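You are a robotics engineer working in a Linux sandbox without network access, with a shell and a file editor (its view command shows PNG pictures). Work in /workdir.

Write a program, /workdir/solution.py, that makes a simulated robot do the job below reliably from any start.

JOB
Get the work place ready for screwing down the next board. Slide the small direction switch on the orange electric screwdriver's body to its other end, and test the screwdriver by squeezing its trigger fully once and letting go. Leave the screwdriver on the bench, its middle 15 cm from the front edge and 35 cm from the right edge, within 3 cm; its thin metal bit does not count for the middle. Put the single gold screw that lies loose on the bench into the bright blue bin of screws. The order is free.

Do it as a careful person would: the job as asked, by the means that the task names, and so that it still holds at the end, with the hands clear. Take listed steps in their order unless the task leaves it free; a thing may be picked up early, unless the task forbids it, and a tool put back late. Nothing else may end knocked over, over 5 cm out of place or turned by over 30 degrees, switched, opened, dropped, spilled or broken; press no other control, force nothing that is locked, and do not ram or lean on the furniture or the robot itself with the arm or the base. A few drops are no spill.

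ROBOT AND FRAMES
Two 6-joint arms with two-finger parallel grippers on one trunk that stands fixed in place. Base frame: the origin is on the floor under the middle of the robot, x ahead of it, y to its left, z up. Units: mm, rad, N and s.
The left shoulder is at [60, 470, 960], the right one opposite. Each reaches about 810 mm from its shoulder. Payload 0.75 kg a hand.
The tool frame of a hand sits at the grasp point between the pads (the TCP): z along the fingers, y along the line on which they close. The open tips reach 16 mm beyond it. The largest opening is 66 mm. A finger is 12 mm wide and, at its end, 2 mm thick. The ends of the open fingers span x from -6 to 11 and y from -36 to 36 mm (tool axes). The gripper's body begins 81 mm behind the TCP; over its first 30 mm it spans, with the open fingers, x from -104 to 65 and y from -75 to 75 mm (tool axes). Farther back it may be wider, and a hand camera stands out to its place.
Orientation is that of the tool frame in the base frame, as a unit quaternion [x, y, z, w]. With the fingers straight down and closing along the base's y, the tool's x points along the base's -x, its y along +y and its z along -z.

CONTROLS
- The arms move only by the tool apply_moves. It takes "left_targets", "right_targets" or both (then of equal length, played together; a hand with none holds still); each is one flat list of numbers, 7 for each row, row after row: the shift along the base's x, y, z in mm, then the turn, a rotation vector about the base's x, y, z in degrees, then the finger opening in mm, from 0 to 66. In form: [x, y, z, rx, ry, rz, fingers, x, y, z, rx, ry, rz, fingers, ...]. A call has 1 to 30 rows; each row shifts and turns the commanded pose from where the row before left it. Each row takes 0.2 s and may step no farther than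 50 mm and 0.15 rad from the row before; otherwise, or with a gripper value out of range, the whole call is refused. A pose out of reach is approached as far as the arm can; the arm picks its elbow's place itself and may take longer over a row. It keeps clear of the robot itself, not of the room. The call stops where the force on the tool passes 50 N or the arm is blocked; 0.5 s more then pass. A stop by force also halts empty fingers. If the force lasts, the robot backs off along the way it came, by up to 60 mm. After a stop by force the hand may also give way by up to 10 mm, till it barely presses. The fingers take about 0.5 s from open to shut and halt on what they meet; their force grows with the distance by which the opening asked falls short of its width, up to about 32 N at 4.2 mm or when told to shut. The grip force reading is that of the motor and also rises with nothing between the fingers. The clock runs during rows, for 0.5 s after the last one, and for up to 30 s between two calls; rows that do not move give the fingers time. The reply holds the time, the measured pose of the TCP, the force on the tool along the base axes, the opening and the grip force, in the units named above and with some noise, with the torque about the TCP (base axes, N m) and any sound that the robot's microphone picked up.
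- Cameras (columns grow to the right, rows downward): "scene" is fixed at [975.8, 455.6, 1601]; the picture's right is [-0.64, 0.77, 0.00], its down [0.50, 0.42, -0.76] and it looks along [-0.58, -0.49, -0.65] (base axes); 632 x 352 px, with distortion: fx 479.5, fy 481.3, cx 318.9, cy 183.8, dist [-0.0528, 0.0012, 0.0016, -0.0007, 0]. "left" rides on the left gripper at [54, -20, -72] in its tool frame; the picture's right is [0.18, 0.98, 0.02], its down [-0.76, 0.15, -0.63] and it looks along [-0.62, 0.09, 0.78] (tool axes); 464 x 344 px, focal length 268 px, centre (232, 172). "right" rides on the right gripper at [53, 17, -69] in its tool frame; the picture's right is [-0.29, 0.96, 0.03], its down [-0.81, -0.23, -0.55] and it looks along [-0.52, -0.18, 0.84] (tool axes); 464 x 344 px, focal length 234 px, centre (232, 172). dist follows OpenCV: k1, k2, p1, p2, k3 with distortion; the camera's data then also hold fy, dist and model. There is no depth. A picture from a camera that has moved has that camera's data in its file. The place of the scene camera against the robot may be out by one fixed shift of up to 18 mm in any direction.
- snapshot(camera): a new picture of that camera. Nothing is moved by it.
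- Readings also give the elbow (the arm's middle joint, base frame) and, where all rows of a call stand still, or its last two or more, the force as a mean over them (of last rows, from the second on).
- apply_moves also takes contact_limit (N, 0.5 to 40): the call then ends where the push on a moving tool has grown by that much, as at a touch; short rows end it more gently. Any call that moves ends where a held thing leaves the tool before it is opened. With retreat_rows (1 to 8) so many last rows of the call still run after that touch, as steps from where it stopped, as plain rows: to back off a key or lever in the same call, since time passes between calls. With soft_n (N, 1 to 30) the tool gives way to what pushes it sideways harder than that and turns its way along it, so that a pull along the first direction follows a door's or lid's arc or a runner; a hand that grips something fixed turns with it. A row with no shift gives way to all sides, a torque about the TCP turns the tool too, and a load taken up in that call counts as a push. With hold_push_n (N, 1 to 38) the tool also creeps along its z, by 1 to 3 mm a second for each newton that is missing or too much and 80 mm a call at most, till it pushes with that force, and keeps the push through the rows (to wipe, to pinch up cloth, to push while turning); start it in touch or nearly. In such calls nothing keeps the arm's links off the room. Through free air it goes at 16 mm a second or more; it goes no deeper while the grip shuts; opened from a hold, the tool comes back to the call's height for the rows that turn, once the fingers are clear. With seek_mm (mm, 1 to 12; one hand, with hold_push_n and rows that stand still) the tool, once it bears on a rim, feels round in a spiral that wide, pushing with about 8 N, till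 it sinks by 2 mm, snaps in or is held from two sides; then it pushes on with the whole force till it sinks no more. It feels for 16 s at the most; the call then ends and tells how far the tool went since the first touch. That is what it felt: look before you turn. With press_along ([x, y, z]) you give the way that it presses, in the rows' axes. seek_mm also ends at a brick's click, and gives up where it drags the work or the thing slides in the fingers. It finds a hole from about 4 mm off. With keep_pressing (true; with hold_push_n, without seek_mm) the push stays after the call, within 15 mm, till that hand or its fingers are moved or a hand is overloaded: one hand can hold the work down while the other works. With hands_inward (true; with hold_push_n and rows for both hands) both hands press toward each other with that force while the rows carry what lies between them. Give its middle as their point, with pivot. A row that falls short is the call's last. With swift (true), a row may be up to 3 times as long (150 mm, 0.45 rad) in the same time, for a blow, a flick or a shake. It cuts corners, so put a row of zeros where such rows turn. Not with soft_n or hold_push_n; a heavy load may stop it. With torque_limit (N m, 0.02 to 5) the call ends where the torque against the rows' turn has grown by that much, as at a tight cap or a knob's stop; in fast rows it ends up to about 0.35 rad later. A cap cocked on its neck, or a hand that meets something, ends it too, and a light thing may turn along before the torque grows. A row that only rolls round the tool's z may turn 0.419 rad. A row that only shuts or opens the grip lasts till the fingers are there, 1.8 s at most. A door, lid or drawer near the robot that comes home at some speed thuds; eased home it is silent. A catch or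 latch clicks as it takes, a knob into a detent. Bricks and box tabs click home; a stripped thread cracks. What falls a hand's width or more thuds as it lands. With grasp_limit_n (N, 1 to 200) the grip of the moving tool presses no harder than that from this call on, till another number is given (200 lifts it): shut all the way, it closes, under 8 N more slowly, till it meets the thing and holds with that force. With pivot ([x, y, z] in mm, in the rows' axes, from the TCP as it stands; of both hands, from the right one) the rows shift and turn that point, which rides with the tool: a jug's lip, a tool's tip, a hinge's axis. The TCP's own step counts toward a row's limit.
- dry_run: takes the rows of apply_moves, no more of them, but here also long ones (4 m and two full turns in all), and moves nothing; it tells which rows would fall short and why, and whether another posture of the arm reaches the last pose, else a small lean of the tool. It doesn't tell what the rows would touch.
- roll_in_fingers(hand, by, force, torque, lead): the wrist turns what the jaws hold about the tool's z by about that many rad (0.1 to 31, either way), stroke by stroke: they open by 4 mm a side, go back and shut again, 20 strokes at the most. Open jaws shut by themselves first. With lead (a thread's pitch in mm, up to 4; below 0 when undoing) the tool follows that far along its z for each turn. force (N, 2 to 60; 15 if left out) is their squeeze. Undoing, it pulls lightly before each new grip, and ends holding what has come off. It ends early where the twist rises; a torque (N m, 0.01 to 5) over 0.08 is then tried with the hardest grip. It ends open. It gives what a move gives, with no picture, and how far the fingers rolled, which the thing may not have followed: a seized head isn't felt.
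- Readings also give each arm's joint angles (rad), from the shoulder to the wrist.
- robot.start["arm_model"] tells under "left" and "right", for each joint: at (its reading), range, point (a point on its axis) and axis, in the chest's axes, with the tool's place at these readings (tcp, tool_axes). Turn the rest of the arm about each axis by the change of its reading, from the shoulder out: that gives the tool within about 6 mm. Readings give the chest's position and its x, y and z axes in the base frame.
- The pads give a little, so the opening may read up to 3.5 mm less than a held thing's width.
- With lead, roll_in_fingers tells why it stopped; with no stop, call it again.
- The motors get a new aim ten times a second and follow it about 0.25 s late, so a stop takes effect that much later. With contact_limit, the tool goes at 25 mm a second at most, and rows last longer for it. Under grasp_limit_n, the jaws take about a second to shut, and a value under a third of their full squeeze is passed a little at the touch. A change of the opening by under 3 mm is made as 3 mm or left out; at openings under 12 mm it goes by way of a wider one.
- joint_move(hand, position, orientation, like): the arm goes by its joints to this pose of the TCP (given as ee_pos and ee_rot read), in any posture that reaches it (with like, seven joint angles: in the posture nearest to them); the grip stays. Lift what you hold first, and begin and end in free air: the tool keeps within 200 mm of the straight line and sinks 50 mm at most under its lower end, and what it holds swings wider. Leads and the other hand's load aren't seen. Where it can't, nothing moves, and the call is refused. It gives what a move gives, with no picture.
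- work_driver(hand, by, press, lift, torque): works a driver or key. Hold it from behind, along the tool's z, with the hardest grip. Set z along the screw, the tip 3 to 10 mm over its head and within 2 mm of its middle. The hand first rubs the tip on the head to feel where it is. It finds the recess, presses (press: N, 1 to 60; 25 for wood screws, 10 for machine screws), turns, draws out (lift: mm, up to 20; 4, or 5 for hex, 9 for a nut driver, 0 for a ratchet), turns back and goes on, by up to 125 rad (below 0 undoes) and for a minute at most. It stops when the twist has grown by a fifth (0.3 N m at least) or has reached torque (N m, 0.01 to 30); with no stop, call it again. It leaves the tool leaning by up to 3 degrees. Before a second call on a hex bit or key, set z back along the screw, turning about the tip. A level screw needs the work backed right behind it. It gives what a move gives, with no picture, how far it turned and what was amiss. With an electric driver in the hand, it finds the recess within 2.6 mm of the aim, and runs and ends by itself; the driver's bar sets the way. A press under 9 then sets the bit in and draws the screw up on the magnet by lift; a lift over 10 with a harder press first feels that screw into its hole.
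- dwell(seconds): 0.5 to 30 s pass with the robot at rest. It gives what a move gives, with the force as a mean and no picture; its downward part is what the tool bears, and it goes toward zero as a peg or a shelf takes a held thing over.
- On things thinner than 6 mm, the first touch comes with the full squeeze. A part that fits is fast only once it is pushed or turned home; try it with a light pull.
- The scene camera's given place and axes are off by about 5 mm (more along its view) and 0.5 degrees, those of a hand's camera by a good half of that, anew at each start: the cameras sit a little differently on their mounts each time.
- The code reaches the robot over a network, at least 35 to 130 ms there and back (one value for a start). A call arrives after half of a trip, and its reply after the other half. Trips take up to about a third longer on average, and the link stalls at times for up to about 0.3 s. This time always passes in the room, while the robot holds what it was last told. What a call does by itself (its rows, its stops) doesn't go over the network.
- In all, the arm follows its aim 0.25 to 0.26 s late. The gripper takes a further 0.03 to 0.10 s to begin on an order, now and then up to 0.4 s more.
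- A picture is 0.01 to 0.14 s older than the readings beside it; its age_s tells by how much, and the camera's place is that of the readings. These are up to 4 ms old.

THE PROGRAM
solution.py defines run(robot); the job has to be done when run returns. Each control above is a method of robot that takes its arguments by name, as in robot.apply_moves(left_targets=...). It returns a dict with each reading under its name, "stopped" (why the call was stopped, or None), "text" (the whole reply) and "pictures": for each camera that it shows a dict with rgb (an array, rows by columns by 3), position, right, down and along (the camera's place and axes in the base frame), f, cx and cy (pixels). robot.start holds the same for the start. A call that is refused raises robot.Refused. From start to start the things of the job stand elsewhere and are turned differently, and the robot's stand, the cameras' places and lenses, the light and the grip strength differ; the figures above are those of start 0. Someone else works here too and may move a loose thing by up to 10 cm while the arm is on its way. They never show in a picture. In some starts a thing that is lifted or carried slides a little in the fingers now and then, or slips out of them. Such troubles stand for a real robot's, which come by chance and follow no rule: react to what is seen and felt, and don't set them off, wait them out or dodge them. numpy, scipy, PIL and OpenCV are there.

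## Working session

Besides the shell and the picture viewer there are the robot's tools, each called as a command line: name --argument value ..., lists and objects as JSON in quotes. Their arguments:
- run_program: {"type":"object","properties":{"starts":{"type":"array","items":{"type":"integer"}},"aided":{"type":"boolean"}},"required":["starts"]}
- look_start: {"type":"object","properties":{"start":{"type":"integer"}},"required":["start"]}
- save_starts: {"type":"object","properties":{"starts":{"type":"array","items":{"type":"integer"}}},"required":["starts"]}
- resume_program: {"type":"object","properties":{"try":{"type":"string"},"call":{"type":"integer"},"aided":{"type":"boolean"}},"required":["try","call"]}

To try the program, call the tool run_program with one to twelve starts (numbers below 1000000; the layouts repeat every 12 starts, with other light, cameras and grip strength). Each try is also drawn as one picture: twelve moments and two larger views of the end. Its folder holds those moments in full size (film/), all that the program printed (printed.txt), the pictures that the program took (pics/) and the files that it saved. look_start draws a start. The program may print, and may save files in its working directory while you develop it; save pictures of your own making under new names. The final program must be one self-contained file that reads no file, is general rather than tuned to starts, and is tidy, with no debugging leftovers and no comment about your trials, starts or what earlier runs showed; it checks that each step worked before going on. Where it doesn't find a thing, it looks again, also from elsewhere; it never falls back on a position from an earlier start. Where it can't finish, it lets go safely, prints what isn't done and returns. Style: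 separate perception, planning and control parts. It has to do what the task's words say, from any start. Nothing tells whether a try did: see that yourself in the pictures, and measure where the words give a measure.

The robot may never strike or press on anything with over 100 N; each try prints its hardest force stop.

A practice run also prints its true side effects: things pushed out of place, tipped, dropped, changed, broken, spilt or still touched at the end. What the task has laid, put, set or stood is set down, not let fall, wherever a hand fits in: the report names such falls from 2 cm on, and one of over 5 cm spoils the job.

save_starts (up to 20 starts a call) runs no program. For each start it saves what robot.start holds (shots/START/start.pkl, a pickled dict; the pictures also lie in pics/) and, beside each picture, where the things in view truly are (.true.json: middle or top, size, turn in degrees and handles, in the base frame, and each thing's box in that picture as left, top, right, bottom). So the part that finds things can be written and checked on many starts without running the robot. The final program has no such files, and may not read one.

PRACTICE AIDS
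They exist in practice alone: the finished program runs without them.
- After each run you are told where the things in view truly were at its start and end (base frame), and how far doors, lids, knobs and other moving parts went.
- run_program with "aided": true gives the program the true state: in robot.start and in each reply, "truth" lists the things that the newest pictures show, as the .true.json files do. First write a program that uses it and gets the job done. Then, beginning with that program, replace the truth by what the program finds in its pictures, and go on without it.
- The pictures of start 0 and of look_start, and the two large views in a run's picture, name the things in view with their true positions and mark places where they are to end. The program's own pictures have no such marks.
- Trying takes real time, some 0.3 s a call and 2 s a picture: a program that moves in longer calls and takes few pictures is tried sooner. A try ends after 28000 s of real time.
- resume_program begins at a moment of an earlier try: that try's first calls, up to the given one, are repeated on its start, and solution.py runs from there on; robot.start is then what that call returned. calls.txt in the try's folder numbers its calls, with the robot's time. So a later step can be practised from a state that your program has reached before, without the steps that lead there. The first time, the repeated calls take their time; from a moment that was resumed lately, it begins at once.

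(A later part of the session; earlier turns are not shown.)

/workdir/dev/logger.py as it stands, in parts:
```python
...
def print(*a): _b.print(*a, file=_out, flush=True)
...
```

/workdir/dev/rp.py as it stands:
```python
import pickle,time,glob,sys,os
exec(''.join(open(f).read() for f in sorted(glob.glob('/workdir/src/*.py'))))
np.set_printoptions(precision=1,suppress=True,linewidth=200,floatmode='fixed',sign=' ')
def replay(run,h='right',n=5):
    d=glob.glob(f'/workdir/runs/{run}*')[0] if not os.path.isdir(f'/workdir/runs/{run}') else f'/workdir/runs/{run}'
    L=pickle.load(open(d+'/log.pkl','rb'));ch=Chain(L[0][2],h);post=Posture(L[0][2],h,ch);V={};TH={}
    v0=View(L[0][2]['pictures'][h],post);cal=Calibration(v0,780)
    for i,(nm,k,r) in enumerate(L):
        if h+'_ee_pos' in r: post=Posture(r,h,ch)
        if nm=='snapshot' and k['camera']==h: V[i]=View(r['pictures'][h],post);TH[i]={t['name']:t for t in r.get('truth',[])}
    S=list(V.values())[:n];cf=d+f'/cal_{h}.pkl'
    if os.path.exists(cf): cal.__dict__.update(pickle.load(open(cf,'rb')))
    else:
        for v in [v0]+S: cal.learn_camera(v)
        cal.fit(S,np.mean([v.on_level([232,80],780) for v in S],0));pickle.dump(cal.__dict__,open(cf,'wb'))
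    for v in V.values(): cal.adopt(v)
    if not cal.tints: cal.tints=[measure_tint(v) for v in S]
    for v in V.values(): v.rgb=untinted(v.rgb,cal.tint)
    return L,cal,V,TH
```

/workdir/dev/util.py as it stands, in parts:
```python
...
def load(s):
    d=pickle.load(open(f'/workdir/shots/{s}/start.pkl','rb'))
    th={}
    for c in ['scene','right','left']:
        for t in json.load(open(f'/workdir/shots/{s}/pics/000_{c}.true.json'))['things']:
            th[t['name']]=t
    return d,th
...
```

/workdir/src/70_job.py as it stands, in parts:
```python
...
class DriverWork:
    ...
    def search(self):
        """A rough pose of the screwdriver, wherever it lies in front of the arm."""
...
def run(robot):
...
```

```bash
cd /workdir && cat src/70_job.py
```

```text
# ======================================================================== the job

def scene_view(robot):
    return View(robot.snapshot(camera="scene")["pictures"]["scene"])


def survey_views(arm, centre, looks):
    """Views of the bench; each look is (x and y from `centre`, height, yaw and nod in degrees)."""
    return [arm.look_at(at_height(centre + [x, y, 0], arm.bench_z), height,
                        np.radians(yaw), np.radians(nod), learn=True)
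            for x, y, height, yaw, nod in looks]


class DriverWork:
    """Measures the bench and handles the screwdriver."""

    SURVEY = ([(0, 0, 260, 0, 15), (-110, -230, 260, 0, 15), (-70, -250, 220, -70, 0),
               (0, 0, 150, -70, 0), (0, 0, 115, 0, 0)],
              [(-170, -400, 260, -40, 15), (-170, 0, 240, 20, 15), (-40, -120, 130, 40, -10)],
              [(-120, -400, 240, -90, 0), (-240, -280, 220, 0, 10), (-40, 120, 180, 30, 0)])
    NEAR_ENOUGH = 12.0      # to its place
    CARRY_HEIGHT = 15.0
    CARRY_OPENING = 36.0    # the full squeeze, yet too wide to catch the knob after a slip

    def __init__(self, arm):
        self.arm = arm
        self.bench = self.driver = self.first_knob = None

    def survey(self):
        """Calibrates the arm and finds the bench's edges, from views round the screwdriver."""
        arm, views = self.arm, []
        self.driver = self.search()
        for looks in self.SURVEY:
            views += survey_views(arm, self.driver.middle, looks)
            if arm.calibration.fit(views, self.driver.middle + [0, -80, 0]):
                self.bench = find_bench(views, at_height(self.driver.middle, arm.bench_z))
                if self.bench is not None:
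                    return
        raise StepFailed("the bench's top and edges could not be made out")

    def search(self):
        """A rough pose of the screwdriver, wherever it lies in front of the arm."""
        arm = self.arm
        for x, y in ((400, 200), (520, 200), (280, 200), (400, 420), (400, 0), (520, 380), (260, 400)):
            view = arm.look_at(at_height(arm.chain.shoulder + [x, y, 0], arm.bench_z), 280)
            guess = guess_driver(view, arm.bench_z) or guess_driver(scene_view(arm.robot), arm.bench_z)
            if guess is None or level_distance(guess.middle, arm.chain.shoulder) > 750:
                continue
            guess = guess_driver(arm.look_at(guess.middle, 220), arm.bench_z)
            if guess is not None:
                return guess
        raise StepFailed("the screwdriver is nowhere to be seen")

    def locate(self):
        """Looks at the screwdriver from the side, where its switch shows best."""
        arm = self.arm
        for height, skew in ((105, 0.0), (105, 0.0), (150, 0.3), (120, -0.3), (190, 0.0)):
            expected = replace(self.driver, middle=at_height(self.driver.middle, arm.bench_z + Driver.RADIUS))
            view = arm.look_at(expected.point(-10), height, wrap(expected.angle - np.pi / 2, np.pi) + skew)
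            guess = guess_driver(view, arm.bench_z)
            seen = fit_driver(view, expected) or (guess and fit_driver(view, guess))
            self.driver = seen or guess or self.search()
            if seen and seen.knob is not None and level_distance(seen.middle, expected.middle) < 35:
                return
        raise StepFailed("the screwdriver could not be seen clearly")

    def hover(self, grip):
        """Brings the hand over one of the planned grips and looks again; gives its (tip, tool)."""
        arm = self.arm
        tip, tool = grip(arm.chain, self.driver)
        arm.travel(above(tip, tool, arm.bench_z + 68), tool)
        seen = fit_driver(arm.look(), self.driver)
        if seen is None or level_distance(seen.middle, self.driver.middle) > 8:
            raise StepFailed("the screwdriver was no longer where it had been seen")
        self.driver = replace(self.driver, middle=seen.middle, angle=seen.angle)
        return grip(arm.chain, self.driver)

    def straddle(self, grip):
        if not self.arm.lower_to(*self.hover(grip)):
            raise StepFailed("the fingers met something on their way round the screwdriver")
        if not collar_in_place(self.arm.look(), self.driver):
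            raise StepFailed("the screwdriver did not lie between the fingers as it should")

    def place(self):
        """Lays the screwdriver at its place, unless it lies there."""
        goal = self.bench.point(FROM_FRONT, FROM_RIGHT)
        self.locate()
        if level_distance(self.driver.middle, goal) > self.NEAR_ENOUGH:
            self.carry_by(at_height(goal - self.driver.middle, 0))
            self.locate()
        if level_distance(self.driver.middle, goal) > self.NEAR_ENOUGH:
            raise StepFailed("the screwdriver did not come to rest at its place")

    def carry_by(self, shift):
        arm = self.arm
        self.straddle(body_grip)
        arm.set_fingers(self.CARRY_OPENING, rate=10)
        if abs(arm.posture.opening - 2 * Driver.RADIUS) > 5:
            raise StepFailed("the fingers did not shut on the screwdriver's body")
        (start, tool), width = arm.pose, arm.posture.opening
        arm.rise_to(start[2] + self.CARRY_HEIGHT)
        held = arm.carry(start + shift + self.CARRY_HEIGHT * UP, tool, least=width - 1.2)
        self.driver = replace(self.driver, middle=self.driver.middle + at_height(arm.tip - start, 0))
        if not held:
            raise StepFailed("the screwdriver slipped in the fingers")
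        arm.lower_to(start + shift - UP, tool)
        arm.set_fingers(WIDE_OPEN, rate=6)

    def switch_over(self):
        arm = self.arm
        for push in (18, 24, 30):
            if self.switched():
                return
            arm.set_fingers(SWITCH_OPENING)
            if not arm.touch_down(*self.hover(switch_grip), push):
                raise StepFailed("the finger did not come down on the screwdriver's body")
            arm.draw_shut(-self.driver.switch_side * self.driver.along, 14)
            arm.rise_to(arm.bench_z + arm.CRUISE)
            arm.set_fingers(WIDE_OPEN)
        if not self.switched():
            raise StepFailed("the switch did not go over")

    def switched(self):
        """Looks whether the knob stands at the other end from where it was first seen."""
        self.locate()
        if self.first_knob is None:
            self.first_knob = self.driver.knob
        return abs(self.driver.knob - self.first_knob) > 0.85 * Driver.KNOB_TRAVEL

    def test_trigger(self):
        arm = self.arm
        self.locate()
        self.straddle(trigger_grip)
        clicked = arm.set_fingers(0, rate=10)
        pressed_home = abs(arm.posture.opening - Driver.TRIGGER_HOME) < 2
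        arm.set_fingers(WIDE_OPEN)
        if not (clicked or pressed_home):
            raise StepFailed("the trigger did not go all the way in")


class ScrewWork:
    """Puts the loose screw into the bright blue bin."""

    SURVEY = ([(-60, 300, 240, 0, 15), (80, 220, 240, 0, 0), (-60, 70, 240, 0, 15), (0, -90, 220, -90, 0),
               (40, -60, 200, -20, 0), (0, -90, 140, -45, -15), (-40, 40, 130, -70, 0)],
              [(-40, -100, 150, 0, 0), (-30, 160, 200, -90, 15), (60, -120, 160, -110, 0)])

    def __init__(self, arm, bench):
        self.arm, self.bench = arm, bench
        self.box, self.leads = None, []

    def survey(self):
        """Calibrates the arm from views of the bench before it; notes what these show."""
        arm, views = self.arm, []
        arm.calibration.bench_z = self.bench.corner[2]
        centre = self.spot(140, 0)
        for looks in self.SURVEY:
            views += survey_views(arm, centre, looks)
            if arm.calibration.fit(views, centre):
                self.box = next(filter(None, (find_bin(view, arm.bench_z) for view in views)), None)
                self.leads = ranked_places([screw for view in views for screw in self.screws_in(view)])
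                return
        raise StepFailed("the bench's top could not be made out")

    def spot(self, from_front, y):
        """The point of the bench top that lies this far from its front edge, at the base's y."""
        edge = self.bench.point(from_front, 0)
        return at_height(self.bench.point(from_front, (y - edge[1]) / np.cos(self.bench.angle)), self.arm.bench_z)

    def screws_in(self, view):
        """The things in a view that may be the loose screw."""
        return [screw for screw in find_screws(view, self.bench, self.arm.bench_z)
                if not (self.box and self.box.covers(screw.centre, -8))
                and level_distance(screw.centre, self.arm.chain.shoulder) < 720]

    def sweep(self, height, rows, columns):
        """Views that cover the bench in front of the arm, one by one."""
        for from_front, y in product(rows, columns):
            yield self.arm.look_at(self.spot(from_front, y), height)

    def locate_bin(self):
        arm = self.arm
        views = self.sweep(260, (110, 240, 10), (260, 40, 480))
        rough = self.box
        while True:
            if rough is not None:
                yaw = bearing(bin_release(arm.chain, rough)[1][:, 1]) - np.pi / 2
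                seen = find_bin(arm.look_at(rough.foot + Bin.HEIGHT * UP, 130, yaw), arm.bench_z)
                if seen is not None:
                    self.box = seen
                    return
            view = next(views, None)
            if view is None:
                raise StepFailed("the bright blue bin is nowhere to be seen")
            rough = find_bin(view, arm.bench_z) or find_bin(scene_view(arm.robot), arm.bench_z)

    def locate_screw(self):
        """Takes a close look at each place that may hold the screw, till one does."""
        views = self.sweep(170, (60, 160, 260), (120, 300, -40, 480))
        while True:
            for place in self.leads[:3]:
                for screw in self.screws_in(self.arm.look_at(place, self.arm.CRUISE)):
                    if screw.score > Screw.SURE:
                        self.leads = [screw.centre]
                        return screw
            view = next(views, None)
            if view is None:
                raise StepFailed("no loose screw is to be seen on the bench")
            self.leads = ranked_places(self.screws_in(view))

    def pick_up(self, screw):
        arm = self.arm
        tip, tool, opening = screw_pinch(arm.chain, screw, self.box)
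        arm.set_fingers(opening)
        arm.travel(above(tip, tool, tip[2] + 25), tool)
        seen = [s for s in self.screws_in(arm.look()) if level_distance(s.centre, screw.centre) < 8]
        if not seen:
            raise StepFailed("the screw was no longer where it had been seen")
        if not arm.touch_down(tip + seen[0].centre - screw.centre, tool, 4):
            raise StepFailed("the fingers did not come down on the bench beside the screw")
        arm.set_fingers(0, rate=6)
        if not arm.holding:
            raise StepFailed("the fingers missed the screw")

    def bring_over_bin(self):
        arm = self.arm
        over_rim = arm.bench_z + Bin.HEIGHT + 19
        arm.rise_to(over_rim)
        for go in (arm.carry, arm.travel, arm.travel):
            tip, tool = bin_release(arm.chain, self.box)
            go(above(tip, tool, over_rim), tool)
            if not (arm.holding or self.box.covers(arm.tip, -15)):
                self.leads.insert(0, at_height(arm.tip, arm.bench_z))
                raise StepFailed("the screw slipped out of the fingers")
            seen = find_bin(arm.look(), arm.bench_z)
            if seen is not None and level_distance(seen.foot, self.box.foot) < 15:
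                self.box = seen
                return
            self.locate_bin()
        raise StepFailed("the bin was no longer where it had been seen")

    def put_away(self):
        arm = self.arm
        self.locate_bin()
        self.pick_up(self.locate_screw())
        self.bring_over_bin()
        arm.lower_to(*bin_release(arm.chain, self.box))
        if arm.tip[2] > arm.bench_z + Bin.HEAP + 10:
            raise StepFailed("the fingers did not get down into the bin")
        arm.set_fingers(14)
        arm.let_go()
        for place in (self.leads[0], self.box.foot):
            if any(screw.score > Screw.SURE for screw in self.screws_in(arm.look_at(place, 140))):
                raise StepFailed("a screw still lies on the bench")


def attempt(arm, step, tries=5):
    """Runs a step till it works, letting go safely after each failure. Gives None if it worked,
    else the last trouble."""
    trouble = None
    for _ in range(tries):
        try:
            step()
            return None
        except (StepFailed, arm.robot.Refused) as error:
            trouble = str(error)
        with suppress(arm.robot.Refused):
            arm.let_go()
    return trouble


def run(robot):
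    left, right = Arm(robot, "left"), Arm(robot, "right")
    driver_work = DriverWork(right)
    troubles = {"the whole job": attempt(left, left.park) or attempt(right, driver_work.survey, 3)}
    if driver_work.bench is not None:
        # The screw goes first, so that it has time to settle among the others.
        screw_work = ScrewWork(left, driver_work.bench)
        troubles["putting the screw into the bin"] = (attempt(right, right.park)
                                                      or attempt(left, screw_work.survey, 3)
                                                      or attempt(left, screw_work.put_away))
        troubles["taking the left hand clear"] = attempt(left, left.park)
        attempt(right, driver_work.place)       # the arm reaches it well there; checked last
        troubles["sliding the switch"] = attempt(right, driver_work.switch_over)
        troubles["testing the trigger"] = attempt(right, driver_work.test_trigger)
        troubles["laying the screwdriver at its place"] = attempt(right, driver_work.place)
    troubles["taking the right hand clear"] = attempt(right, right.park)
    undone = [f"Not done: {what} ({trouble})." for what, trouble in troubles.items() if trouble]
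    print("\n".join(undone) or "The job is done.")
```

```bash
cd /workdir && ls runs | tail -20; cat dev/tr.py; cat dev/disturb.py; cat dev/logger.py; cat dev/ev.py
```

```text
015_start68
015_start69
015_start71
016_start68
017_start68
018_start68
019_start60
019_start63
019_start68
019_start70
019_start73
019_start74
019_start76
019_start81
020_start63
020_start68
020_start86
020_start88
020_start90
020_start94
# trace: dev/tr.py RUN hand i j
exec(open('/workdir/dev/rp.py').read())
d=glob.glob(f'/workdir/runs/{sys.argv[1]}')[0];L=pickle.load(open(d+'/log.pkl','rb'));h=sys.argv[2]
for i in range(int(sys.argv[3]),int(sys.argv[4])+1):
    n,k,r=L[i]
    if n=='snapshot': print(i,'snap');continue
    if h+'_targets' not in k: continue
    rows=np.array(k[h+'_targets']).reshape(-1,7);t={t['name']:t for t in r.get('truth',[])};D=t.get('electric screwdriver',{})
    f=lambda a,p=0:','.join('%.*f'%(p,x) for x in a)
    print(i,'c',f(rows[:,:3].sum(0)),'%.0f'%rows[-1,6],'p',f(r[h+'_ee_pos'],1),'F',f(r[h+'_force']),'op',r[h+'_opening'],*(['q',f(np.array(r[h+'_joint angles'])[[0,1,3,4,5,6]],2)] if len(sys.argv)>5 else []),*([f(D['centre']),t.get('direction switch',{}).get('now')] if D else []))
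# ---- development: displace things while the program's belief stays stale
_PLAN = {  # bin yaw: (hover no, driver place, screw place, screw turn, bin belief shift)
 -55: (1, (255, 280), (160, 720), 60, (0, 0)),
 74: (1, (285, 250), (150, 660), 90, (-60, 70)),
 -33: (1, (245, 235), (150, 700), 30, (0, 0)),
 127: (1, (75, 220), (15, 720), -45, (50, -80)),
 -104: (1, (199, 547), (63, 745), 0, (30, 0)),
 -92: (1, (166, 138), (63, 615), 80, (-90, 0)),
 40: (2, (55, 350), (100, 680), 45, (0, 40)),
 -142: (3, (245, 330), (63, 745), -30, (0, 0)),
 -75: (2, (165, 375), (70, 725), 20, (12, 12)),
 -59: (3, (150, 390), (110, 780), 70, (0, 0)),
 -91: (1, (195, 410), (130, 640), -60, (70, 70)),
 -72: (2, (230, 290), (25, 790), 90, (0, -100)),
}
def _plan():
    y = [t for l in LOG.log for t in l[2].get('truth', []) if t['name'] == 'bright blue parts bin'][0]['yaw']
    return _PLAN[min(_PLAN, key=lambda k: abs(k - y))]
_hover = DriverWork.hover; _n = [0, 0]
def _hover2(s, grip):
    _n[0] += 1
    if _n[0] == _plan()[0]:
        old, op = s.driver, s.arm.opening; print('DISTURB driver', len(LOG.log))
        s.arm.set_fingers(66)
        a = {-75: 30, -59: -30, -91: 40, -72: -25}.get(min(_PLAN, key=lambda k: _PLAN[k] != _plan()), 0)
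        s.arm.carry = lambda tip, tool, least: Arm.carry(s.arm, tip, turn(UP * np.radians(a)) @ tool, least)
        s.arm.lower_to = lambda tip, tool: Arm.lower_to(s.arm, tip, s.arm.pose[1] if s.arm.holding else tool)
        try: s.carry_by(at_height(s.bench.point(*_plan()[1]) - s.driver.middle, 0))
        except StepFailed: pass
        del s.arm.carry, s.arm.lower_to
        s.arm.let_go(); s.arm.set_fingers(op); s.driver = old; print('END', len(LOG.log))
    return _hover(s, grip)
DriverWork.hover = _hover2
_pick = ScrewWork.pick_up
def _pick2(s, screw):
    _n[1] += 1
    if _n[1] == 1:
        print('DISTURB screw', len(LOG.log)); a = s.arm
        _pick(s, screw); tool = turn(UP * np.radians(_plan()[3])) @ a.pose[1]
        p = at_height(s.bench.point(*_plan()[2]), a.bench_z); tool = leaned_into_reach(a.chain, p, hand_axes(bearing(tool[:, 1]) - np.pi / 2))
        a.rise_to(a.bench_z + 60); a.carry(p + 60 * UP, tool); a.lower_to(p + UP, tool); a.set_fingers(14); a.let_go()
        print('END', len(LOG.log))
    _pick(s, screw)
    if _n[1] < 50: s.box = replace(s.box, foot=s.box.foot + [*_plan()[4], 0]); _n[1] = 50
ScrewWork.pick_up = _pick2

_sw = DriverWork.switch_over; _m = [0]
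def _sw2(s):
    _sw(s)
    if not _m[0]:
        _m[0] = 1; print('BACK', len(LOG.log)); s.first_knob = None; _sw(s)
DriverWork.switch_over = _sw2


# ---- development logger
import pickle as _pk, traceback as _tb, builtins as _b
np.set_printoptions(precision=1, suppress=True, linewidth=200)
_out = open('o.txt', 'w')
def print(*a): _b.print(*a, file=_out, flush=True)
class _Log:
    def __init__(s, robot): s.r = robot; s.start = robot.start; s.Refused = robot.Refused; s.log = [('start', {}, robot.start)]; s.truth = {}
    def __getattr__(s, n):
        def f(**k):
            r = getattr(s.r, n)(**k); s.log.append((n, k, r))
            s.truth = {t['name']: t for t in r.get('truth', [])}
            if r['stopped']: print('STOP', len(s.log) - 1, r['stopped'])
            for l in r['text'].split('\n'):
                if n == 'apply_moves' and not l.startswith(('left', 'right', 'clock', 'chest', 'stop')): print('TEXT', len(s.log) - 1, l)
            return r
        return f
_run = run
def run(robot):
    global LOG
    if 'arm_model' not in robot.start or len(robot.start['pictures']) < 3:
        st = dict(robot.apply_moves(right_targets=[0] * 6 + [66])); st.setdefault('arm_model', robot.start.get('arm_model') or _MODEL)
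        st['pictures'] = {c: robot.snapshot(camera=c)['pictures'][c] for c in ('left', 'right')}; robot.start = st
    LOG = _Log(robot)
    try: _run(LOG)
    except Exception: print(_tb.format_exc()); _b.print('EXCEPTION')
    finally:
        _pk.dump(LOG.log, open('log.pkl', 'wb'))
        for a in _ARMS: _pk.dump(a.calibration.__dict__, open(f'cal_{a.side}.pkl', 'wb'))
def _sf(s, *a): Exception.__init__(s, *a); print('trouble', len(LOG.log) - 1, *a)
StepFailed.__init__ = _sf
def _spy(cls, name, show):
    f = getattr(cls, name)
    def g(s, *a, **k):
        r = f(s, *a, **k); t = show(s, r)
        if t is not None: print(name, len(LOG.log) - 1, *t)
        return r
    setattr(cls, name, g)
_spy(Calibration, 'fit', lambda s, r: None if r else (r, np.degrees(s.errors[:9]), s.bench_z, len(s.mount_shifts)))
_ARMS = []; _init = Arm.__init__
def _reg(s, *a): _init(s, *a); _ARMS.append(s)
Arm.__init__ = _reg
_MODEL = {'left': {'at': [1.06727, 0.41277, 0.0, 0.91979, 0.00052, 1.82579, 1.06622], 'range': [[-3.05433, 3.05433], [-1.81514, 1.22173], [0.0, 0.0], [0.03491, 3.10669], [-3.05433, 3.05433], [-1.8326, 2.19911], [-3.05433, 3.05433]], 'point': [[60.0, 470.0, -48.1], [60.0, 470.0, 0.0], [60.0, 470.0, 0.0], [144.4, 316.8, 250.9], [238.2, 146.6, 298.1], [285.0, 61.5, 321.7], [284.2, 63.0, 217.0]], 'axis': [[0.0, 0.0, -1.0], [0.8759, 0.4825, 0.0], [0.0, 0.0, 0.0], [0.8759, 0.4825, 0.0], [-0.4689, 0.8511, -0.2361], [0.8759, 0.4824, -0.0004], [0.0085, -0.0144, 0.9999]], 'slides': [False, False, False, False, False, False, False], 'tcp': [283.4, 64.4, 122.0], 'tool_axes': [[-1.0, 0.0003, 0.0077], [0.0004, 0.9999, 0.0144], [-0.0077, 0.0144, -0.9999]]}, 'right': {'at': [0.67579, -0.00942, 0.0, 1.59244, -0.00087, 1.57167, 0.67335], 'range': [[-3.05433, 3.05433], [-1.81514, 1.22173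], [0.0, 0.0], [0.03491, 3.10669], [-3.05433, 3.05433], [-1.8326, 2.19911], [-3.05433, 3.05433]], 'point': [[60.0, -470.0, -48.0], [60.0, -470.0, 0.0], [60.0, -470.0, 0.0], [104.2, -434.5, 300.6], [260.3, -309.5, 298.1], [338.3, -246.9, 296.9], [337.3, -247.8, 192.2]], 'axis': [[0.0, 0.0, 1.0], [-0.6255, 0.7803, 0.0], [0.0, 0.0, 0.0], [-0.6255, 0.7803, 0.0], [0.7802, 0.6254, -0.0121], [-0.6255, 0.7802, -0.0009], [-0.0095, -0.0088, -0.9999]], 'slides': [False, False, False, False, False, False, False], 'tcp': [336.5, -248.7, 97.2], 'tool_axes': [[-1.0, -0.0016, 0.0087], [-0.0016, 1.0, -0.0088], [-0.0087, -0.0088, -0.9999]]}}
# summary of aided dev runs
import pickle,glob,sys,numpy as np,os
n=sys.argv[1] if len(sys.argv)>1 else sorted(os.listdir('/workdir/runs'))[-1][:3]
for d in sorted(glob.glob(f'/workdir/runs/{n}*')):
    L=pickle.load(open(d+'/log.pkl','rb'));T={};moved=[];F=0
    for i,l in enumerate(L):
        for t in l[2].get('truth',[]):
            o=T.get(t['name']);T[t['name']]=t
        for h in ('left','right'):
            if h+'_force' in l[2]: F=max(F,np.linalg.norm(l[2][h+'_force']))
    o=f"{os.path.basename(d)} calls {len(L)} Fmax {F:.0f}"
    if 'teal mat' in T:
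        m=T['teal mat'];a=np.radians(m['yaw']+90);e=np.array(T['electric screwdriver']['centre'])-m['top']
        o+=' drv %+.0f,%+.0f'%(e[0]*np.cos(a)+e[1]*np.sin(a),-e[0]*np.sin(a)+e[1]*np.cos(a)-10)
        o+=' dz '+','.join('%+.0f'%(pickle.load(open(d+f'/cal_{h}.pkl','rb'))['bench_z']-m['top'][2]) for h in ('right','left'))
        if 'thin stray screw' in T: o+=' screw %s'%(np.array(T['thin stray screw']['centre'])-T['bright blue parts bin']['centre']+[0,0,23]).astype(int).tolist()
    o+=' trig '+','.join(str(l[2]['right_opening']) for l in L if l[0]=='apply_moves' and l[1].get('right_targets',[1])[-1]==0)
    lines=open(d+'/o.txt').read().splitlines();c=sum('heard: click' in l for l in lines)
    print(o,'clicks',c,'DONE' if 'The job is done.' in lines else '')
    for l in [l for l in lines if 'heard: click' not in l and l!='The job is done.'][:int(sys.argv[2]) if len(sys.argv)>2 else 9]: print('    ',l[:110].replace('; the commanded pose is now the measured one',''))
```

```bash
cd /workdir && cat runs/020_start88/printed.txt | cut -c1-220 | tail -40; ls runs/020_start88
```

```text
cal_left.pkl
cal_right.pkl
calls.txt
film
film.png
log.pkl
o.txt
pics
printed.txt
solution.py
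```

```bash
cd /workdir && cut -c1-150 runs/020_start88/o.txt | head -50; python3 dev/tr.py 020_start88 right 236 320
```

```text
DISTURB screw 35
END 78
trouble 87 the screw was no longer where it had been seen
TEXT 220 heard: click
BACK 230
DISTURB driver 233
END 265
trouble 271 the screwdriver was no longer where it had been seen
STOP 316 stopped in row 2 (right hand): the force on the tool passed its limit at 50 N (the readings are from after the stop); the commanded pose is n
STOP 366 stopped in row 5 (right hand): the force on the tool passed its limit at 50 N (the readings are from after the stop); the commanded pose is n
STOP 416 stopped in row 2 (right hand): the force on the tool passed its limit at 50 N (the readings are from after the stop); the commanded pose is n
trouble 426 the switch did not go over
TEXT 457 heard: click
STOP 501 stopped in row 3 (right hand): the force on the tool passed its limit at 52 N (the readings are from after the stop); the commanded pose is n
STOP 552 stopped in row 2 (right hand): the force on the tool passed its limit at 50 N (the readings are from after the stop); the commanded pose is n
TEXT 556 heard: click
TEXT 578 heard: click
The job is done.
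236 c -0,-3,-16 66 p 497.2,-223.6,872.4 F 4,4,5 op 65.6 500,-217,795 9.0
237 c 0,-1,-8 66 p 497.9,-223.6,865.8 F 4,4,6 op 65.6 500,-217,795 9.0
238 c -0,-1,-5 66 p 497.4,-224.6,858.2 F -4,-1,4 op 65.6 500,-217,795 9.0
239 snap
240 c 1,0,-10 66 p 499.2,-224.0,849.6 F 5,3,6 op 65.6 500,-217,795 9.0
241 c -1,-0,-10 66 p 497.8,-224.7,840.8 F 4,4,6 op 65.6 500,-217,795 9.0
242 c 0,1,-10 66 p 497.5,-225.3,829.0 F -0,0,4 op 65.6 500,-217,795 9.0
243 c 0,1,-10 66 p 498.6,-225.2,819.6 F 4,4,6 op 65.6 500,-217,795 9.0
244 c -1,1,-9 66 p 497.5,-226.0,809.9 F 0,0,4 op 65.6 500,-217,795 9.0
245 c 0,2,-5 66 p 495.6,-226.1,802.9 F -11,-7,4 op 65.6 500,-217,795 9.0
246 snap
247 c 0,0,0 36 p 496.8,-226.0,803.1 F -1,-3,6 op 43.9 499,-217,795 9.0
248 c 3,2,13 36 p 497.8,-225.5,805.2 F -18,-11,-5 op 43.9 500,-217,797 9.0
249 c 3,2,13 36 p 498.3,-223.7,806.6 F -6,-5,-10 op 43.9 501,-215,799 9.0
250 c 3,2,13 36 p 498.8,-222.6,807.8 F 5,4,-14 op 43.9 501,-214,800 9.0
251 c 3,2,13 36 p 502.9,-219.9,818.9 F -2,-1,-16 op 43.9 506,-211,811 9.0
252 c -4,16,-1 36 p 500.4,-204.0,827.8 F -9,-6,-11 op 43.9 505,-197,820 9.0
253 c -6,17,-10 36 p 498.1,-186.8,832.0 F -19,-14,-5 op 43.9 505,-181,824 9.0
254 c -4,-0,-6 36 p 495.9,-186.0,828.1 F 8,5,-2 op 43.9 503,-180,820 9.0
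255 c -2,-1,-6 36 p 493.6,-186.0,822.7 F -4,-4,-3 op 43.9 500,-180,815 9.0
256 c 0,-1,-6 36 p 494.1,-185.6,818.6 F 4,2,0 op 43.9 501,-180,811 9.0
257 c -0,-1,-6 36 p 492.8,-186.5,813.3 F 6,3,-0 op 43.9 499,-181,806 9.0
258 c 1,-0,-6 36 p 492.6,-186.4,807.2 F 2,1,0 op 43.9 499,-181,799 9.0
259 c 2,-1,-5 36 p 494.2,-186.8,803.3 F 11,8,9 op 43.9 500,-181,795 9.0
260 c 0,0,0 66 p 494.2,-186.8,803.3 F 2,2,1 op 66.0 501,-182,795 9.0
261 c 3,2,13 66 p 494.6,-187.2,803.4 F -5,-2,-4 op 66.0 501,-182,795 9.0
262 c 3,2,13 66 p 497.3,-185.4,811.2 F 3,4,-6 op 66.0 501,-182,795 9.0
263 c -3,-2,90 66 p 500.1,-184.8,900.5 F -5,-3,-8 op 66.0 501,-182,795 9.0
264 c 0,0,0 42 p 500.1,-184.8,900.6 F 1,1,-7 op 41.8 501,-182,795 9.0
265 c 0,-23,0 42 p 499.7,-205.7,921.7 F -22,-13,-4 op 41.8 501,-182,795 9.0
266 c 1,-3,-34 42 p 500.5,-209.5,882.7 F 13,7,3 op 41.8 501,-182,795 9.0
267 c -0,1,-13 42 p 501.0,-209.2,873.4 F 8,5,4 op 41.8 501,-182,795 9.0
268 c -1,0,-8 42 p 500.2,-208.0,869.4 F -1,-1,4 op 41.8 501,-182,795 9.0
269 c 0,-1,-6 42 p 500.5,-209.6,863.9 F 4,3,5 op 41.8 501,-182,795 9.0
270 c -0,0,-5 42 p 499.4,-210.3,857.3 F -4,-3,3 op 41.8 501,-182,795 9.0
271 snap
272 c 0,0,0 66 p 499.4,-210.3,857.3 F 0,-1,0 op 66.0 501,-182,795 9.0
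273 c 2,1,13 66 p 499.6,-210.1,857.3 F 9,6,-2 op 66.0 501,-182,795 9.0
274 c 2,1,13 66 p 499.9,-209.4,860.2 F -3,-1,-10 op 66.0 501,-182,795 9.0
275 c -0,-1,41 66 p 501.1,-209.6,899.8 F -4,-2,-8 op 66.0 501,-182,795 9.0
276 c -0,-27,18 66 p 505.1,-234.3,923.2 F 21,13,1 op 66.0 501,-182,795 9.0
277 snap
278 c -13,35,-5 66 p 492.1,-201.8,934.7 F -19,-14,-5 op 66.0 501,-182,795 9.0
279 snap
280 c 0,0,0 42 p 492.1,-201.8,934.7 F -13,-9,-1 op 41.8 501,-182,795 9.0
281 c 11,27,-34 42 p 500.5,-176.0,899.7 F -19,-14,-2 op 41.8 501,-182,795 9.0
282 c 3,1,-22 42 p 505.9,-172.1,881.6 F 5,3,5 op 41.8 501,-182,795 9.0
283 c -2,-3,-13 42 p 504.4,-173.1,869.1 F 4,4,6 op 41.8 501,-182,795 9.0
284 c -0,-2,-6 42 p 501.2,-175.6,859.9 F 6,5,4 op 41.8 501,-182,795 9.0
285 snap
286 c 3,1,-10 42 p 502.2,-177.5,848.3 F -17,-11,2 op 41.8 501,-182,795 9.0
287 c 3,3,-5 42 p 506.3,-174.8,844.7 F -7,-4,4 op 41.8 501,-182,795 9.0
288 c -2,-0,-3 42 p 505.8,-174.9,840.7 F -16,-11,1 op 41.8 501,-182,795 9.0
289 c -1,0,-1 42 p 506.2,-174.6,840.7 F 1,1,3 op 41.8 501,-182,795 9.0
290 c -1,-0,-2 42 p 506.2,-174.7,840.3 F -7,-5,2 op 41.8 501,-182,795 9.0
291 c -1,-0,-2 42 p 504.5,-175.6,838.2 F 7,6,5 op 41.8 501,-182,795 9.0
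292 c -0,0,-1 42 p 503.4,-176.0,835.9 F 8,5,4 op 41.8 501,-182,795 9.0
293 c 1,0,-1 42 p 503.5,-175.9,835.9 F 1,1,4 op 41.8 501,-182,795 9.0
294 c 1,0,-1 42 p 503.5,-176.0,834.9 F -9,-8,2 op 41.8 501,-182,795 9.0
295 c 1,0,-1 42 p 503.5,-175.6,832.5 F -22,-15,3 op 42.3 501,-182,795 9.0
296 c 1,0,-1 42 p 504.5,-175.4,832.6 F -22,-16,4 op 42.5 501,-182,795 9.0
297 c 0,-0,-1 42 p 505.5,-174.7,832.4 F -24,-17,5 op 42.8 501,-182,795 9.0
298 c -1,-1,-2 42 p 505.5,-174.7,832.4 F -10,-6,9 op 42.7 501,-182,795 9.0
299 c -1,-1,-2 42 p 505.8,-174.5,832.4 F 2,3,14 op 43.4 501,-182,795 9.0
300 c -1,-1,-2 42 p 505.7,-174.6,832.4 F 10,6,16 op 43.2 501,-182,795 9.0
301 c -1,-1,-2 42 p 505.4,-174.8,832.6 F 11,9,16 op 42.8 501,-182,795 9.0
302 c -1,-1,-2 42 p 505.3,-174.9,832.8 F 12,9,17 op 42.7 501,-182,795 9.0
303 c -1,-1,-2 42 p 505.1,-175.1,832.9 F 14,11,16 op 42.3 501,-182,795 9.0
304 c -1,-1,-1 42 p 505.1,-175.3,833.3 F 14,10,17 op 42.2 501,-182,795 9.0
305 c -1,-0,-1 42 p 505.0,-175.3,833.4 F 14,10,18 op 42.2 501,-182,795 9.0
306 c -1,-0,-1 42 p 505.1,-175.3,833.4 F 14,9,19 op 42.3 501,-182,795 9.0
307 c -1,-0,-2 42 p 504.8,-175.5,833.6 F 14,11,20 op 41.8 501,-182,795 9.0
308 c -1,-0,-1 42 p 504.7,-175.6,833.7 F 15,10,21 op 41.7 501,-182,795 9.0
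309 c -1,-0,-1 42 p 504.6,-175.7,833.8 F 14,11,20 op 41.7 501,-182,795 9.0
310 c -1,-0,-1 42 p 504.6,-175.7,833.8 F 6,3,22 op 41.7 501,-182,795 9.0
311 c -1,-0,-1 42 p 504.7,-175.5,833.8 F 14,9,26 op 42.0 501,-182,795 9.0
312 c 1,2,0 38 p 503.9,-176.8,833.4 F -1,-2,25 op 38.9 501,-182,795 9.0
313 c 1,2,0 34 p 503.1,-178.1,833.3 F -21,-16,22 op 35.2 501,-182,795 9.0
314 c 1,2,0 30 p 503.0,-179.2,833.0 F -19,-16,25 op 32.5 501,-182,795 9.0
315 c 1,2,0 26 p 502.5,-180.5,832.8 F -30,-25,26 op 29.4 502,-182,795 9.0
316 c 1,2,0 22 p 501.7,-182.1,832.9 F 13,9,0 op 23.6 502,-182,795 9.0
317 c 1,2,0 18 p 502.1,-181.6,833.0 F -15,-10,-1 op 18.4 502,-182,795 9.0
318 c 1,2,0 14 p 503.3,-181.7,834.2 F -19,-15,-1 op 14.6 502,-181,796 8.7
319 c -11,-20,0 19 p 494.2,-190.2,833.0 F 22,18,1 op 19.6 501,-182,795 9.0
320 c 2,2,13 19 p 493.5,-192.2,833.7 F 20,16,-6 op 19.2 501,-184,795 9.0
```

```bash
cd /workdir && cat dev/show.py; cat dev/rp.py; python3 dev/show.py 020_start88 279 285
```

```text
import sys,pickle,numpy as np,cv2,glob
run=glob.glob(f'/workdir/runs/{sys.argv[1]}')[0];L=pickle.load(open(run+'/log.pkl','rb'))
S=[i for i,l in enumerate(L) if l[0]=='snapshot']
ix=[min(S,key=lambda s:abs(s-int(a))) for a in sys.argv[2:]] or S
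ims=[]
for i in ix:
    im=list(L[i][2]['pictures'].values())[0]['rgb'];im=cv2.resize(im,(464,344)).copy();cv2.putText(im,str(i),(5,335),0,.7,(255,255,0),2);ims.append(im)
n=4 if len(ims)!=6 and len(ims)>3 else min(3,len(ims))
while len(ims)%n: ims.append(ims[0]*0)
im=np.vstack([np.hstack(ims[i:i+n]) for i in range(0,len(ims),n)])
if len(ims)>3: im=cv2.resize(im,None,fx=.7,fy=.7,interpolation=cv2.INTER_AREA)
cv2.imwrite('/workdir/pics/a.png',im[...,::-1])
import pickle,time,glob,sys,os
exec(''.join(open(f).read() for f in sorted(glob.glob('/workdir/src/*.py'))))
np.set_printoptions(precision=1,suppress=True,linewidth=200,floatmode='fixed',sign=' ')
def replay(run,h='right',n=5):
    d=glob.glob(f'/workdir/runs/{run}*')[0] if not os.path.isdir(f'/workdir/runs/{run}') else f'/workdir/runs/{run}'
    L=pickle.load(open(d+'/log.pkl','rb'));ch=Chain(L[0][2],h);post=Posture(L[0][2],h,ch);V={};TH={}
    v0=View(L[0][2]['pictures'][h],post);cal=Calibration(v0,780)
    for i,(nm,k,r) in enumerate(L):
        if h+'_ee_pos' in r: post=Posture(r,h,ch)
        if nm=='snapshot' and k['camera']==h: V[i]=View(r['pictures'][h],post);TH[i]={t['name']:t for t in r.get('truth',[])}
    S=list(V.values())[:n];cf=d+f'/cal_{h}.pkl'
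    if os.path.exists(cf): cal.__dict__.update(pickle.load(open(cf,'rb')))
    else:
        for v in [v0]+S: cal.learn_camera(v)
        cal.fit(S,np.mean([v.on_level([232,80],780) for v in S],0));pickle.dump(cal.__dict__,open(cf,'wb'))
    for v in V.values(): cal.adopt(v)
    if not cal.tints: cal.tints=[measure_tint(v) for v in S]
    for v in V.values(): v.rgb=untinted(v.rgb,cal.tint)
    return L,cal,V,TH
```

View /workdir/pics/a.png

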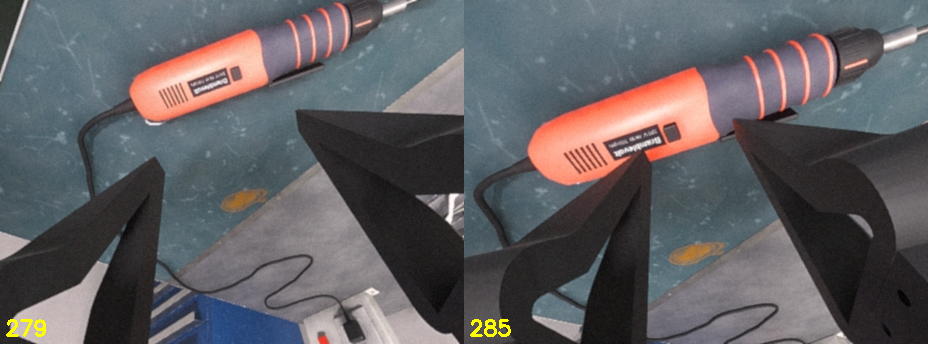

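```bash
cd /workdir && for r in 68 86; do grep -n "BACK\|click" runs/020_start$r/o.txt | tr '\n' ' '; echo; done; python3 - <<'E'
import subprocess,re
for r in (68,86):
    t=open(f'/workdir/runs/020_start{r}/o.txt').read()
    b=int(re.search(r'BACK (\d+)',t).group(1))
    cl=[int(x) for x in re.findall(r'TEXT (\d+) heard: click',t)]
    for c in ([x for x in cl if x<b][-1],[x for x in cl if x>b][0]):
        print(r,c);print(subprocess.run(['python3','dev/tr.py',f'020_start{r}','right',str(c-8),str(c+2)],capture_output=True,text=True).stdout)
E
python3 - <<'E'
import glob,json,collections
c=collections.Counter()
for f in glob.glob('/workdir/shots/*/pics/*scene*.true.json')+glob.glob('/workdir/shots/*/*scene*.true.json'):
    j=json.load(open(f)); j=j if isinstance(j,list) else j.get('things',j)
    for t in j:
        if t['name']=='direction switch': c[t.get('now')]+=1
print(c)
E
```

```text
6:TEXT 261 heard: click 7:BACK 270 9:TEXT 298 heard: click 10:TEXT 321 heard: click 
7:TEXT 279 heard: click 8:BACK 288 9:TEXT 324 heard: click 10:TEXT 347 heard: click 
68 261
253 c -1,-0,-2 42 p 402.4,-259.4,833.6 F 6,3,18 op 42.2 402,-252,795 0.0
254 c -1,-0,-2 42 p 402.3,-259.5,833.7 F 6,2,21 op 42.2 402,-252,795 0.0
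255 c -1,-0,-2 42 p 402.3,-259.5,833.7 F 5,3,21 op 42.2 402,-251,795 0.0
256 c -1,-0,-2 42 p 402.3,-259.6,833.8 F 6,3,23 op 42.2 402,-251,795 0.0
257 c -1,-0,-2 42 p 402.2,-259.7,833.8 F 5,3,24 op 42.2 402,-251,795 0.0
258 c 0,-2,0 38 p 401.8,-261.2,833.7 F 6,1,26 op 38.8 402,-251,795 0.0
259 c 0,-2,0 34 p 402.2,-262.9,833.6 F 1,0,24 op 35.7 402,-251,795 0.4
260 c 0,-2,0 30 p 402.3,-264.6,833.3 F 7,3,24 op 31.6 402,-251,795 4.4
261 c 0,-2,0 26 p 402.5,-266.7,833.5 F 4,3,24 op 26.9 402,-251,795 9.0
262 c -0,3,0 31 p 402.3,-264.9,833.4 F 6,2,24 op 30.9 402,-251,795 9.0
263 c 3,2,10 31 p 402.2,-264.8,833.6 F 6,3,11 op 30.9 402,-251,795 9.0

68 298
290 c -0,-0,-2 42 p 401.9,-244.8,832.1 F 4,4,18 op 42.2 402,-251,795 9.0
291 c -0,-0,-2 42 p 401.9,-244.9,832.1 F 2,5,21 op 42.2 402,-251,795 9.0
292 c -0,-0,-2 42 p 402.0,-244.9,832.1 F 2,4,22 op 42.2 402,-251,795 9.0
293 c -0,-0,-2 42 p 402.0,-244.9,832.1 F 1,3,25 op 42.5 402,-251,795 9.0
294 c -0,2,0 38 p 402.3,-246.5,832.1 F -1,-0,26 op 39.1 402,-251,795 9.0
295 c -0,2,0 34 p 402.8,-248.1,832.2 F -14,-12,20 op 35.4 403,-251,795 9.0
296 c -0,2,0 30 p 403.1,-248.5,832.2 F -14,-16,23 op 33.7 403,-251,795 9.0
297 c -0,2,0 26 p 403.0,-246.4,831.9 F -15,-14,21 op 27.9 403,-252,795 8.9
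298 c -0,2,0 22 p 403.1,-240.5,832.5 F -2,-2,2 op 22.4 403,-252,795 -0.0
299 c 0,-8,0 26 p 402.8,-242.0,832.4 F 10,13,0 op 25.8 403,-252,795 0.0
300 c 3,2,10 26 p 403.8,-246.3,835.1 F 12,9,-5 op 26.5 403,-252,795 0.0

86 279
271 c -1,0,-1 42 p 509.7,-223.1,843.2 F 9,4,20 op 42.0 506,-213,805 -0.0
272 c -1,0,-1 42 p 509.7,-223.1,843.2 F 11,4,20 op 42.0 506,-213,805 -0.0
273 c -1,0,-1 42 p 509.6,-223.0,843.2 F 8,3,22 op 42.0 506,-213,805 -0.0
274 c -1,0,-1 42 p 509.6,-223.1,843.2 F 9,4,21 op 42.0 506,-213,805 0.0
275 c -1,0,-1 42 p 509.5,-223.0,843.3 F 10,3,24 op 42.0 506,-213,805 0.0
276 c -1,-0,-1 42 p 509.5,-223.0,843.2 F 8,3,25 op 42.0 506,-213,805 0.0
277 c 1,-2,0 38 p 510.3,-224.5,843.2 F 9,3,24 op 38.4 506,-213,805 0.0
278 c 1,-2,0 34 p 510.8,-226.0,843.4 F 9,4,23 op 35.0 506,-213,805 2.8
279 c 1,-2,0 30 p 512.0,-228.0,843.2 F -3,-2,21 op 30.2 506,-213,805 9.0
280 c -1,2,0 34 p 511.1,-226.1,843.2 F 4,0,21 op 34.3 506,-213,805 9.0
281 c 2,1,13 34 p 511.0,-226.1,843.2 F 4,-0,12 op 34.3 506,-213,805 9.0

86 324
316 c -1,-0,-1 42 p 505.3,-208.0,842.4 F 8,5,24 op 42.2 506,-213,805 9.0
317 c -1,-0,-2 42 p 505.2,-208.0,842.4 F 9,6,24 op 42.2 506,-213,805 9.0
318 c -1,2,0 38 p 505.5,-209.6,842.9 F 5,1,26 op 38.9 506,-213,805 9.0
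319 c -1,2,0 34 p 506.6,-210.9,842.9 F -0,-6,23 op 34.8 506,-213,805 9.0
320 c -1,2,0 30 p 506.6,-210.9,842.8 F 7,-2,26 op 33.8 506,-213,805 9.0
321 c -1,2,0 26 p 506.1,-209.5,842.9 F 10,-0,26 op 29.8 507,-213,805 9.0
322 c -1,2,0 22 p 505.1,-207.5,843.1 F -4,-10,22 op 25.7 507,-213,805 6.4
323 c -1,2,0 18 p 504.4,-205.8,843.2 F -2,-9,22 op 21.6 507,-213,805 2.4
324 c -1,2,0 14 p 503.9,-204.8,843.2 F -4,-9,21 op 18.7 507,-214,805 -0.0
325 c 6,-11,0 23 p 503.1,-202.9,843.1 F 2,3,26 op 22.8 507,-213,805 -0.0
326 c 2,1,13 23 p 502.9,-203.1,843.2 F 12,10,16 op 22.8 507,-213,805 -0.0

Counter({0.0: 26})
```

```bash
cd /workdir && cut -c1-100 runs/020_start63/o.txt | head -24; python3 dev/tr.py 020_start63 right 360 372 q;  python3 dev/tr.py 020_start63 right 396 412 q
```

```text
DISTURB screw 35
END 90
trouble 101 the screw was no longer where it had been seen
trouble 123 the screw was no longer where it had been seen
trouble 153 the fingers missed the screw
DISTURB driver 239
END 269
trouble 276 the screwdriver was no longer where it had been seen
STOP 309 stopped in row 2 (right hand): the force on the tool passed its limit at 50 N (the readings
trouble 309 the right hand met something on its way
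STOP 341 stopped in row 2 (right hand): the held thing left the tool; the commanded pose is now the 
trouble 341 the screwdriver slipped in the fingers
STOP 369 stopped in row 2 (right hand): the force on the tool passed its limit at 50 N (the readings
trouble 369 the right hand met something on its way
STOP 402 stopped in row 2 (right hand): the force on the tool passed its limit at 50 N (the readings
STOP 408 stopped in row 2 (right hand): the force on the tool passed its limit at 50 N (the readings
TEXT 474 heard: click
BACK 483
trouble 629 the switch did not go over
trouble 776 the switch did not go over
trouble 925 the switch did not go over
trouble 1078 the switch did not go over
STOP 1176 stopped in row 4 (right hand): the force on the tool passed its limit at 50 N (the reading
STOP 1236 stopped in row 3 (right hand): the force on the tool passed its limit at 50 N (the reading
360 c 3,-2,-5 66 p 667.0,-341.6,804.2 F -23,-3,4 op 66.0 q 0.19,0.89,1.06,0.07,0.83,1.77 672,-330,796 0.0
361 snap
362 c 0,0,0 36 p 667.1,-341.8,803.0 F -12,-3,2 op 45.8 q 0.19,0.90,1.05,0.07,0.84,1.77 672,-330,796 0.0
363 c 4,1,16 36 p 668.1,-341.5,803.2 F 8,2,-3 op 45.8 q 0.19,0.90,1.05,0.07,0.83,1.77 673,-330,796 0.0
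364 c 4,1,16 36 p 667.1,-342.0,803.6 F 7,2,-10 op 45.8 q 0.19,0.90,1.05,0.07,0.84,1.77 672,-331,796 0.0
365 c 4,1,16 36 p 668.7,-341.9,805.8 F -0,1,-16 op 45.8 q 0.19,0.90,1.04,0.07,0.84,1.77 673,-330,798 0.0
366 c 4,1,16 36 p 669.8,-342.4,807.0 F 8,2,-20 op 45.8 q 0.19,0.90,1.04,0.07,0.84,1.77 675,-331,799 0.0
367 c 4,1,16 36 p 673.0,-341.3,811.1 F 18,4,-24 op 45.8 q 0.19,0.90,1.03,0.07,0.84,1.77 678,-330,803 0.0
368 c 3,1,16 36 p 677.0,-341.0,818.4 F 24,4,-28 op 45.8 q 0.19,0.90,1.00,0.07,0.86,1.77 682,-329,811 0.0
369 c -19,14,-1 36 p 671.8,-339.7,811.9 F -27,-4,-4 op 45.8 q 0.19,0.90,1.02,0.06,0.85,1.78 677,-329,805 0.0
370 c -6,-1,-6 36 p 668.3,-342.1,803.2 F 15,4,-2 op 45.8 q 0.19,0.90,1.05,0.07,0.83,1.77 673,-331,796 0.0
371 c 1,2,-6 36 p 670.0,-341.8,802.8 F 17,2,4 op 45.8 q 0.19,0.90,1.06,0.07,0.81,1.77 675,-330,796 0.0
372 c -1,1,-6 36 p 670.0,-341.7,802.8 F 10,1,7 op 45.8 q 0.19,0.90,1.06,0.06,0.81,1.77 675,-330,796 0.0
396 snap
397 c 0,0,0 36 p 670.5,-344.0,805.1 F -0,0,6 op 45.6 q 0.19,0.89,1.07,0.06,0.79,1.78 676,-330,796 0.0
398 c 4,1,16 36 p 670.3,-344.1,805.3 F 6,1,-2 op 45.8 q 0.19,0.89,1.07,0.06,0.80,1.79 676,-330,796 0.0
399 c 4,1,16 36 p 670.3,-344.1,805.3 F 1,0,-10 op 45.6 q 0.19,0.89,1.07,0.07,0.80,1.78 676,-330,796 0.0
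400 c 4,1,16 36 p 670.1,-344.3,805.4 F 7,0,-16 op 45.6 q 0.19,0.89,1.07,0.07,0.80,1.78 676,-330,796 0.0
401 c 4,1,16 36 p 674.1,-343.6,810.5 F 8,1,-19 op 45.6 q 0.19,0.89,1.06,0.06,0.80,1.79 680,-329,801 0.0
402 c 3,1,16 36 p 677.8,-342.3,816.0 F 7,1,-1 op 45.6 q 0.19,0.89,1.04,0.06,0.81,1.79 684,-328,807 0.0
403 c 3,1,16 36 p 675.8,-342.7,815.1 F -19,-3,-8 op 45.6 q 0.19,0.89,1.04,0.06,0.82,1.79 682,-329,806 0.0
404 c -5,-1,5 36 p 672.2,-343.4,812.2 F 23,6,-12 op 45.6 q 0.19,0.89,1.05,0.06,0.83,1.78 678,-329,803 0.0
405 c -2,-0,8 36 p 666.8,-344.4,806.1 F 39,8,-16 op 45.6 q 0.19,0.89,1.06,0.06,0.83,1.78 673,-331,796 0.0
406 c 4,1,14 36 p 666.7,-344.2,806.0 F 31,6,-20 op 45.6 q 0.19,0.89,1.06,0.07,0.83,1.77 672,-330,796 0.0
407 c 4,0,14 36 p 668.2,-345.5,807.2 F 21,4,-27 op 45.6 q 0.19,0.89,1.06,0.06,0.83,1.78 674,-331,798 -0.0
408 c 2,2,13 36 p 667.7,-345.0,806.9 F 8,2,-2 op 45.6 q 0.19,0.89,1.06,0.06,0.83,1.78 674,-331,797 0.0
409 c -18,14,13 36 p 650.7,-338.1,805.8 F 28,4,-8 op 45.6 q 0.21,0.84,1.15,0.05,0.80,1.82 657,-324,796 -0.0
410 c -18,21,14 36 p 626.7,-313.7,806.4 F 28,7,-13 op 45.6 q 0.26,0.78,1.25,0.02,0.77,1.86 632,-300,797 -0.0
411 c -12,10,13 36 p 615.6,-304.4,821.7 F 26,7,-13 op 45.6 q 0.29,0.71,1.34,0.00,0.71,1.92 622,-290,812 -0.0
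412 c -19,14,-2 36 p 597.3,-290.6,821.7 F 25,8,-13 op 45.6 q 0.33,0.68,1.42,-0.01,0.68,1.96 603,-277,812 -0.0
```

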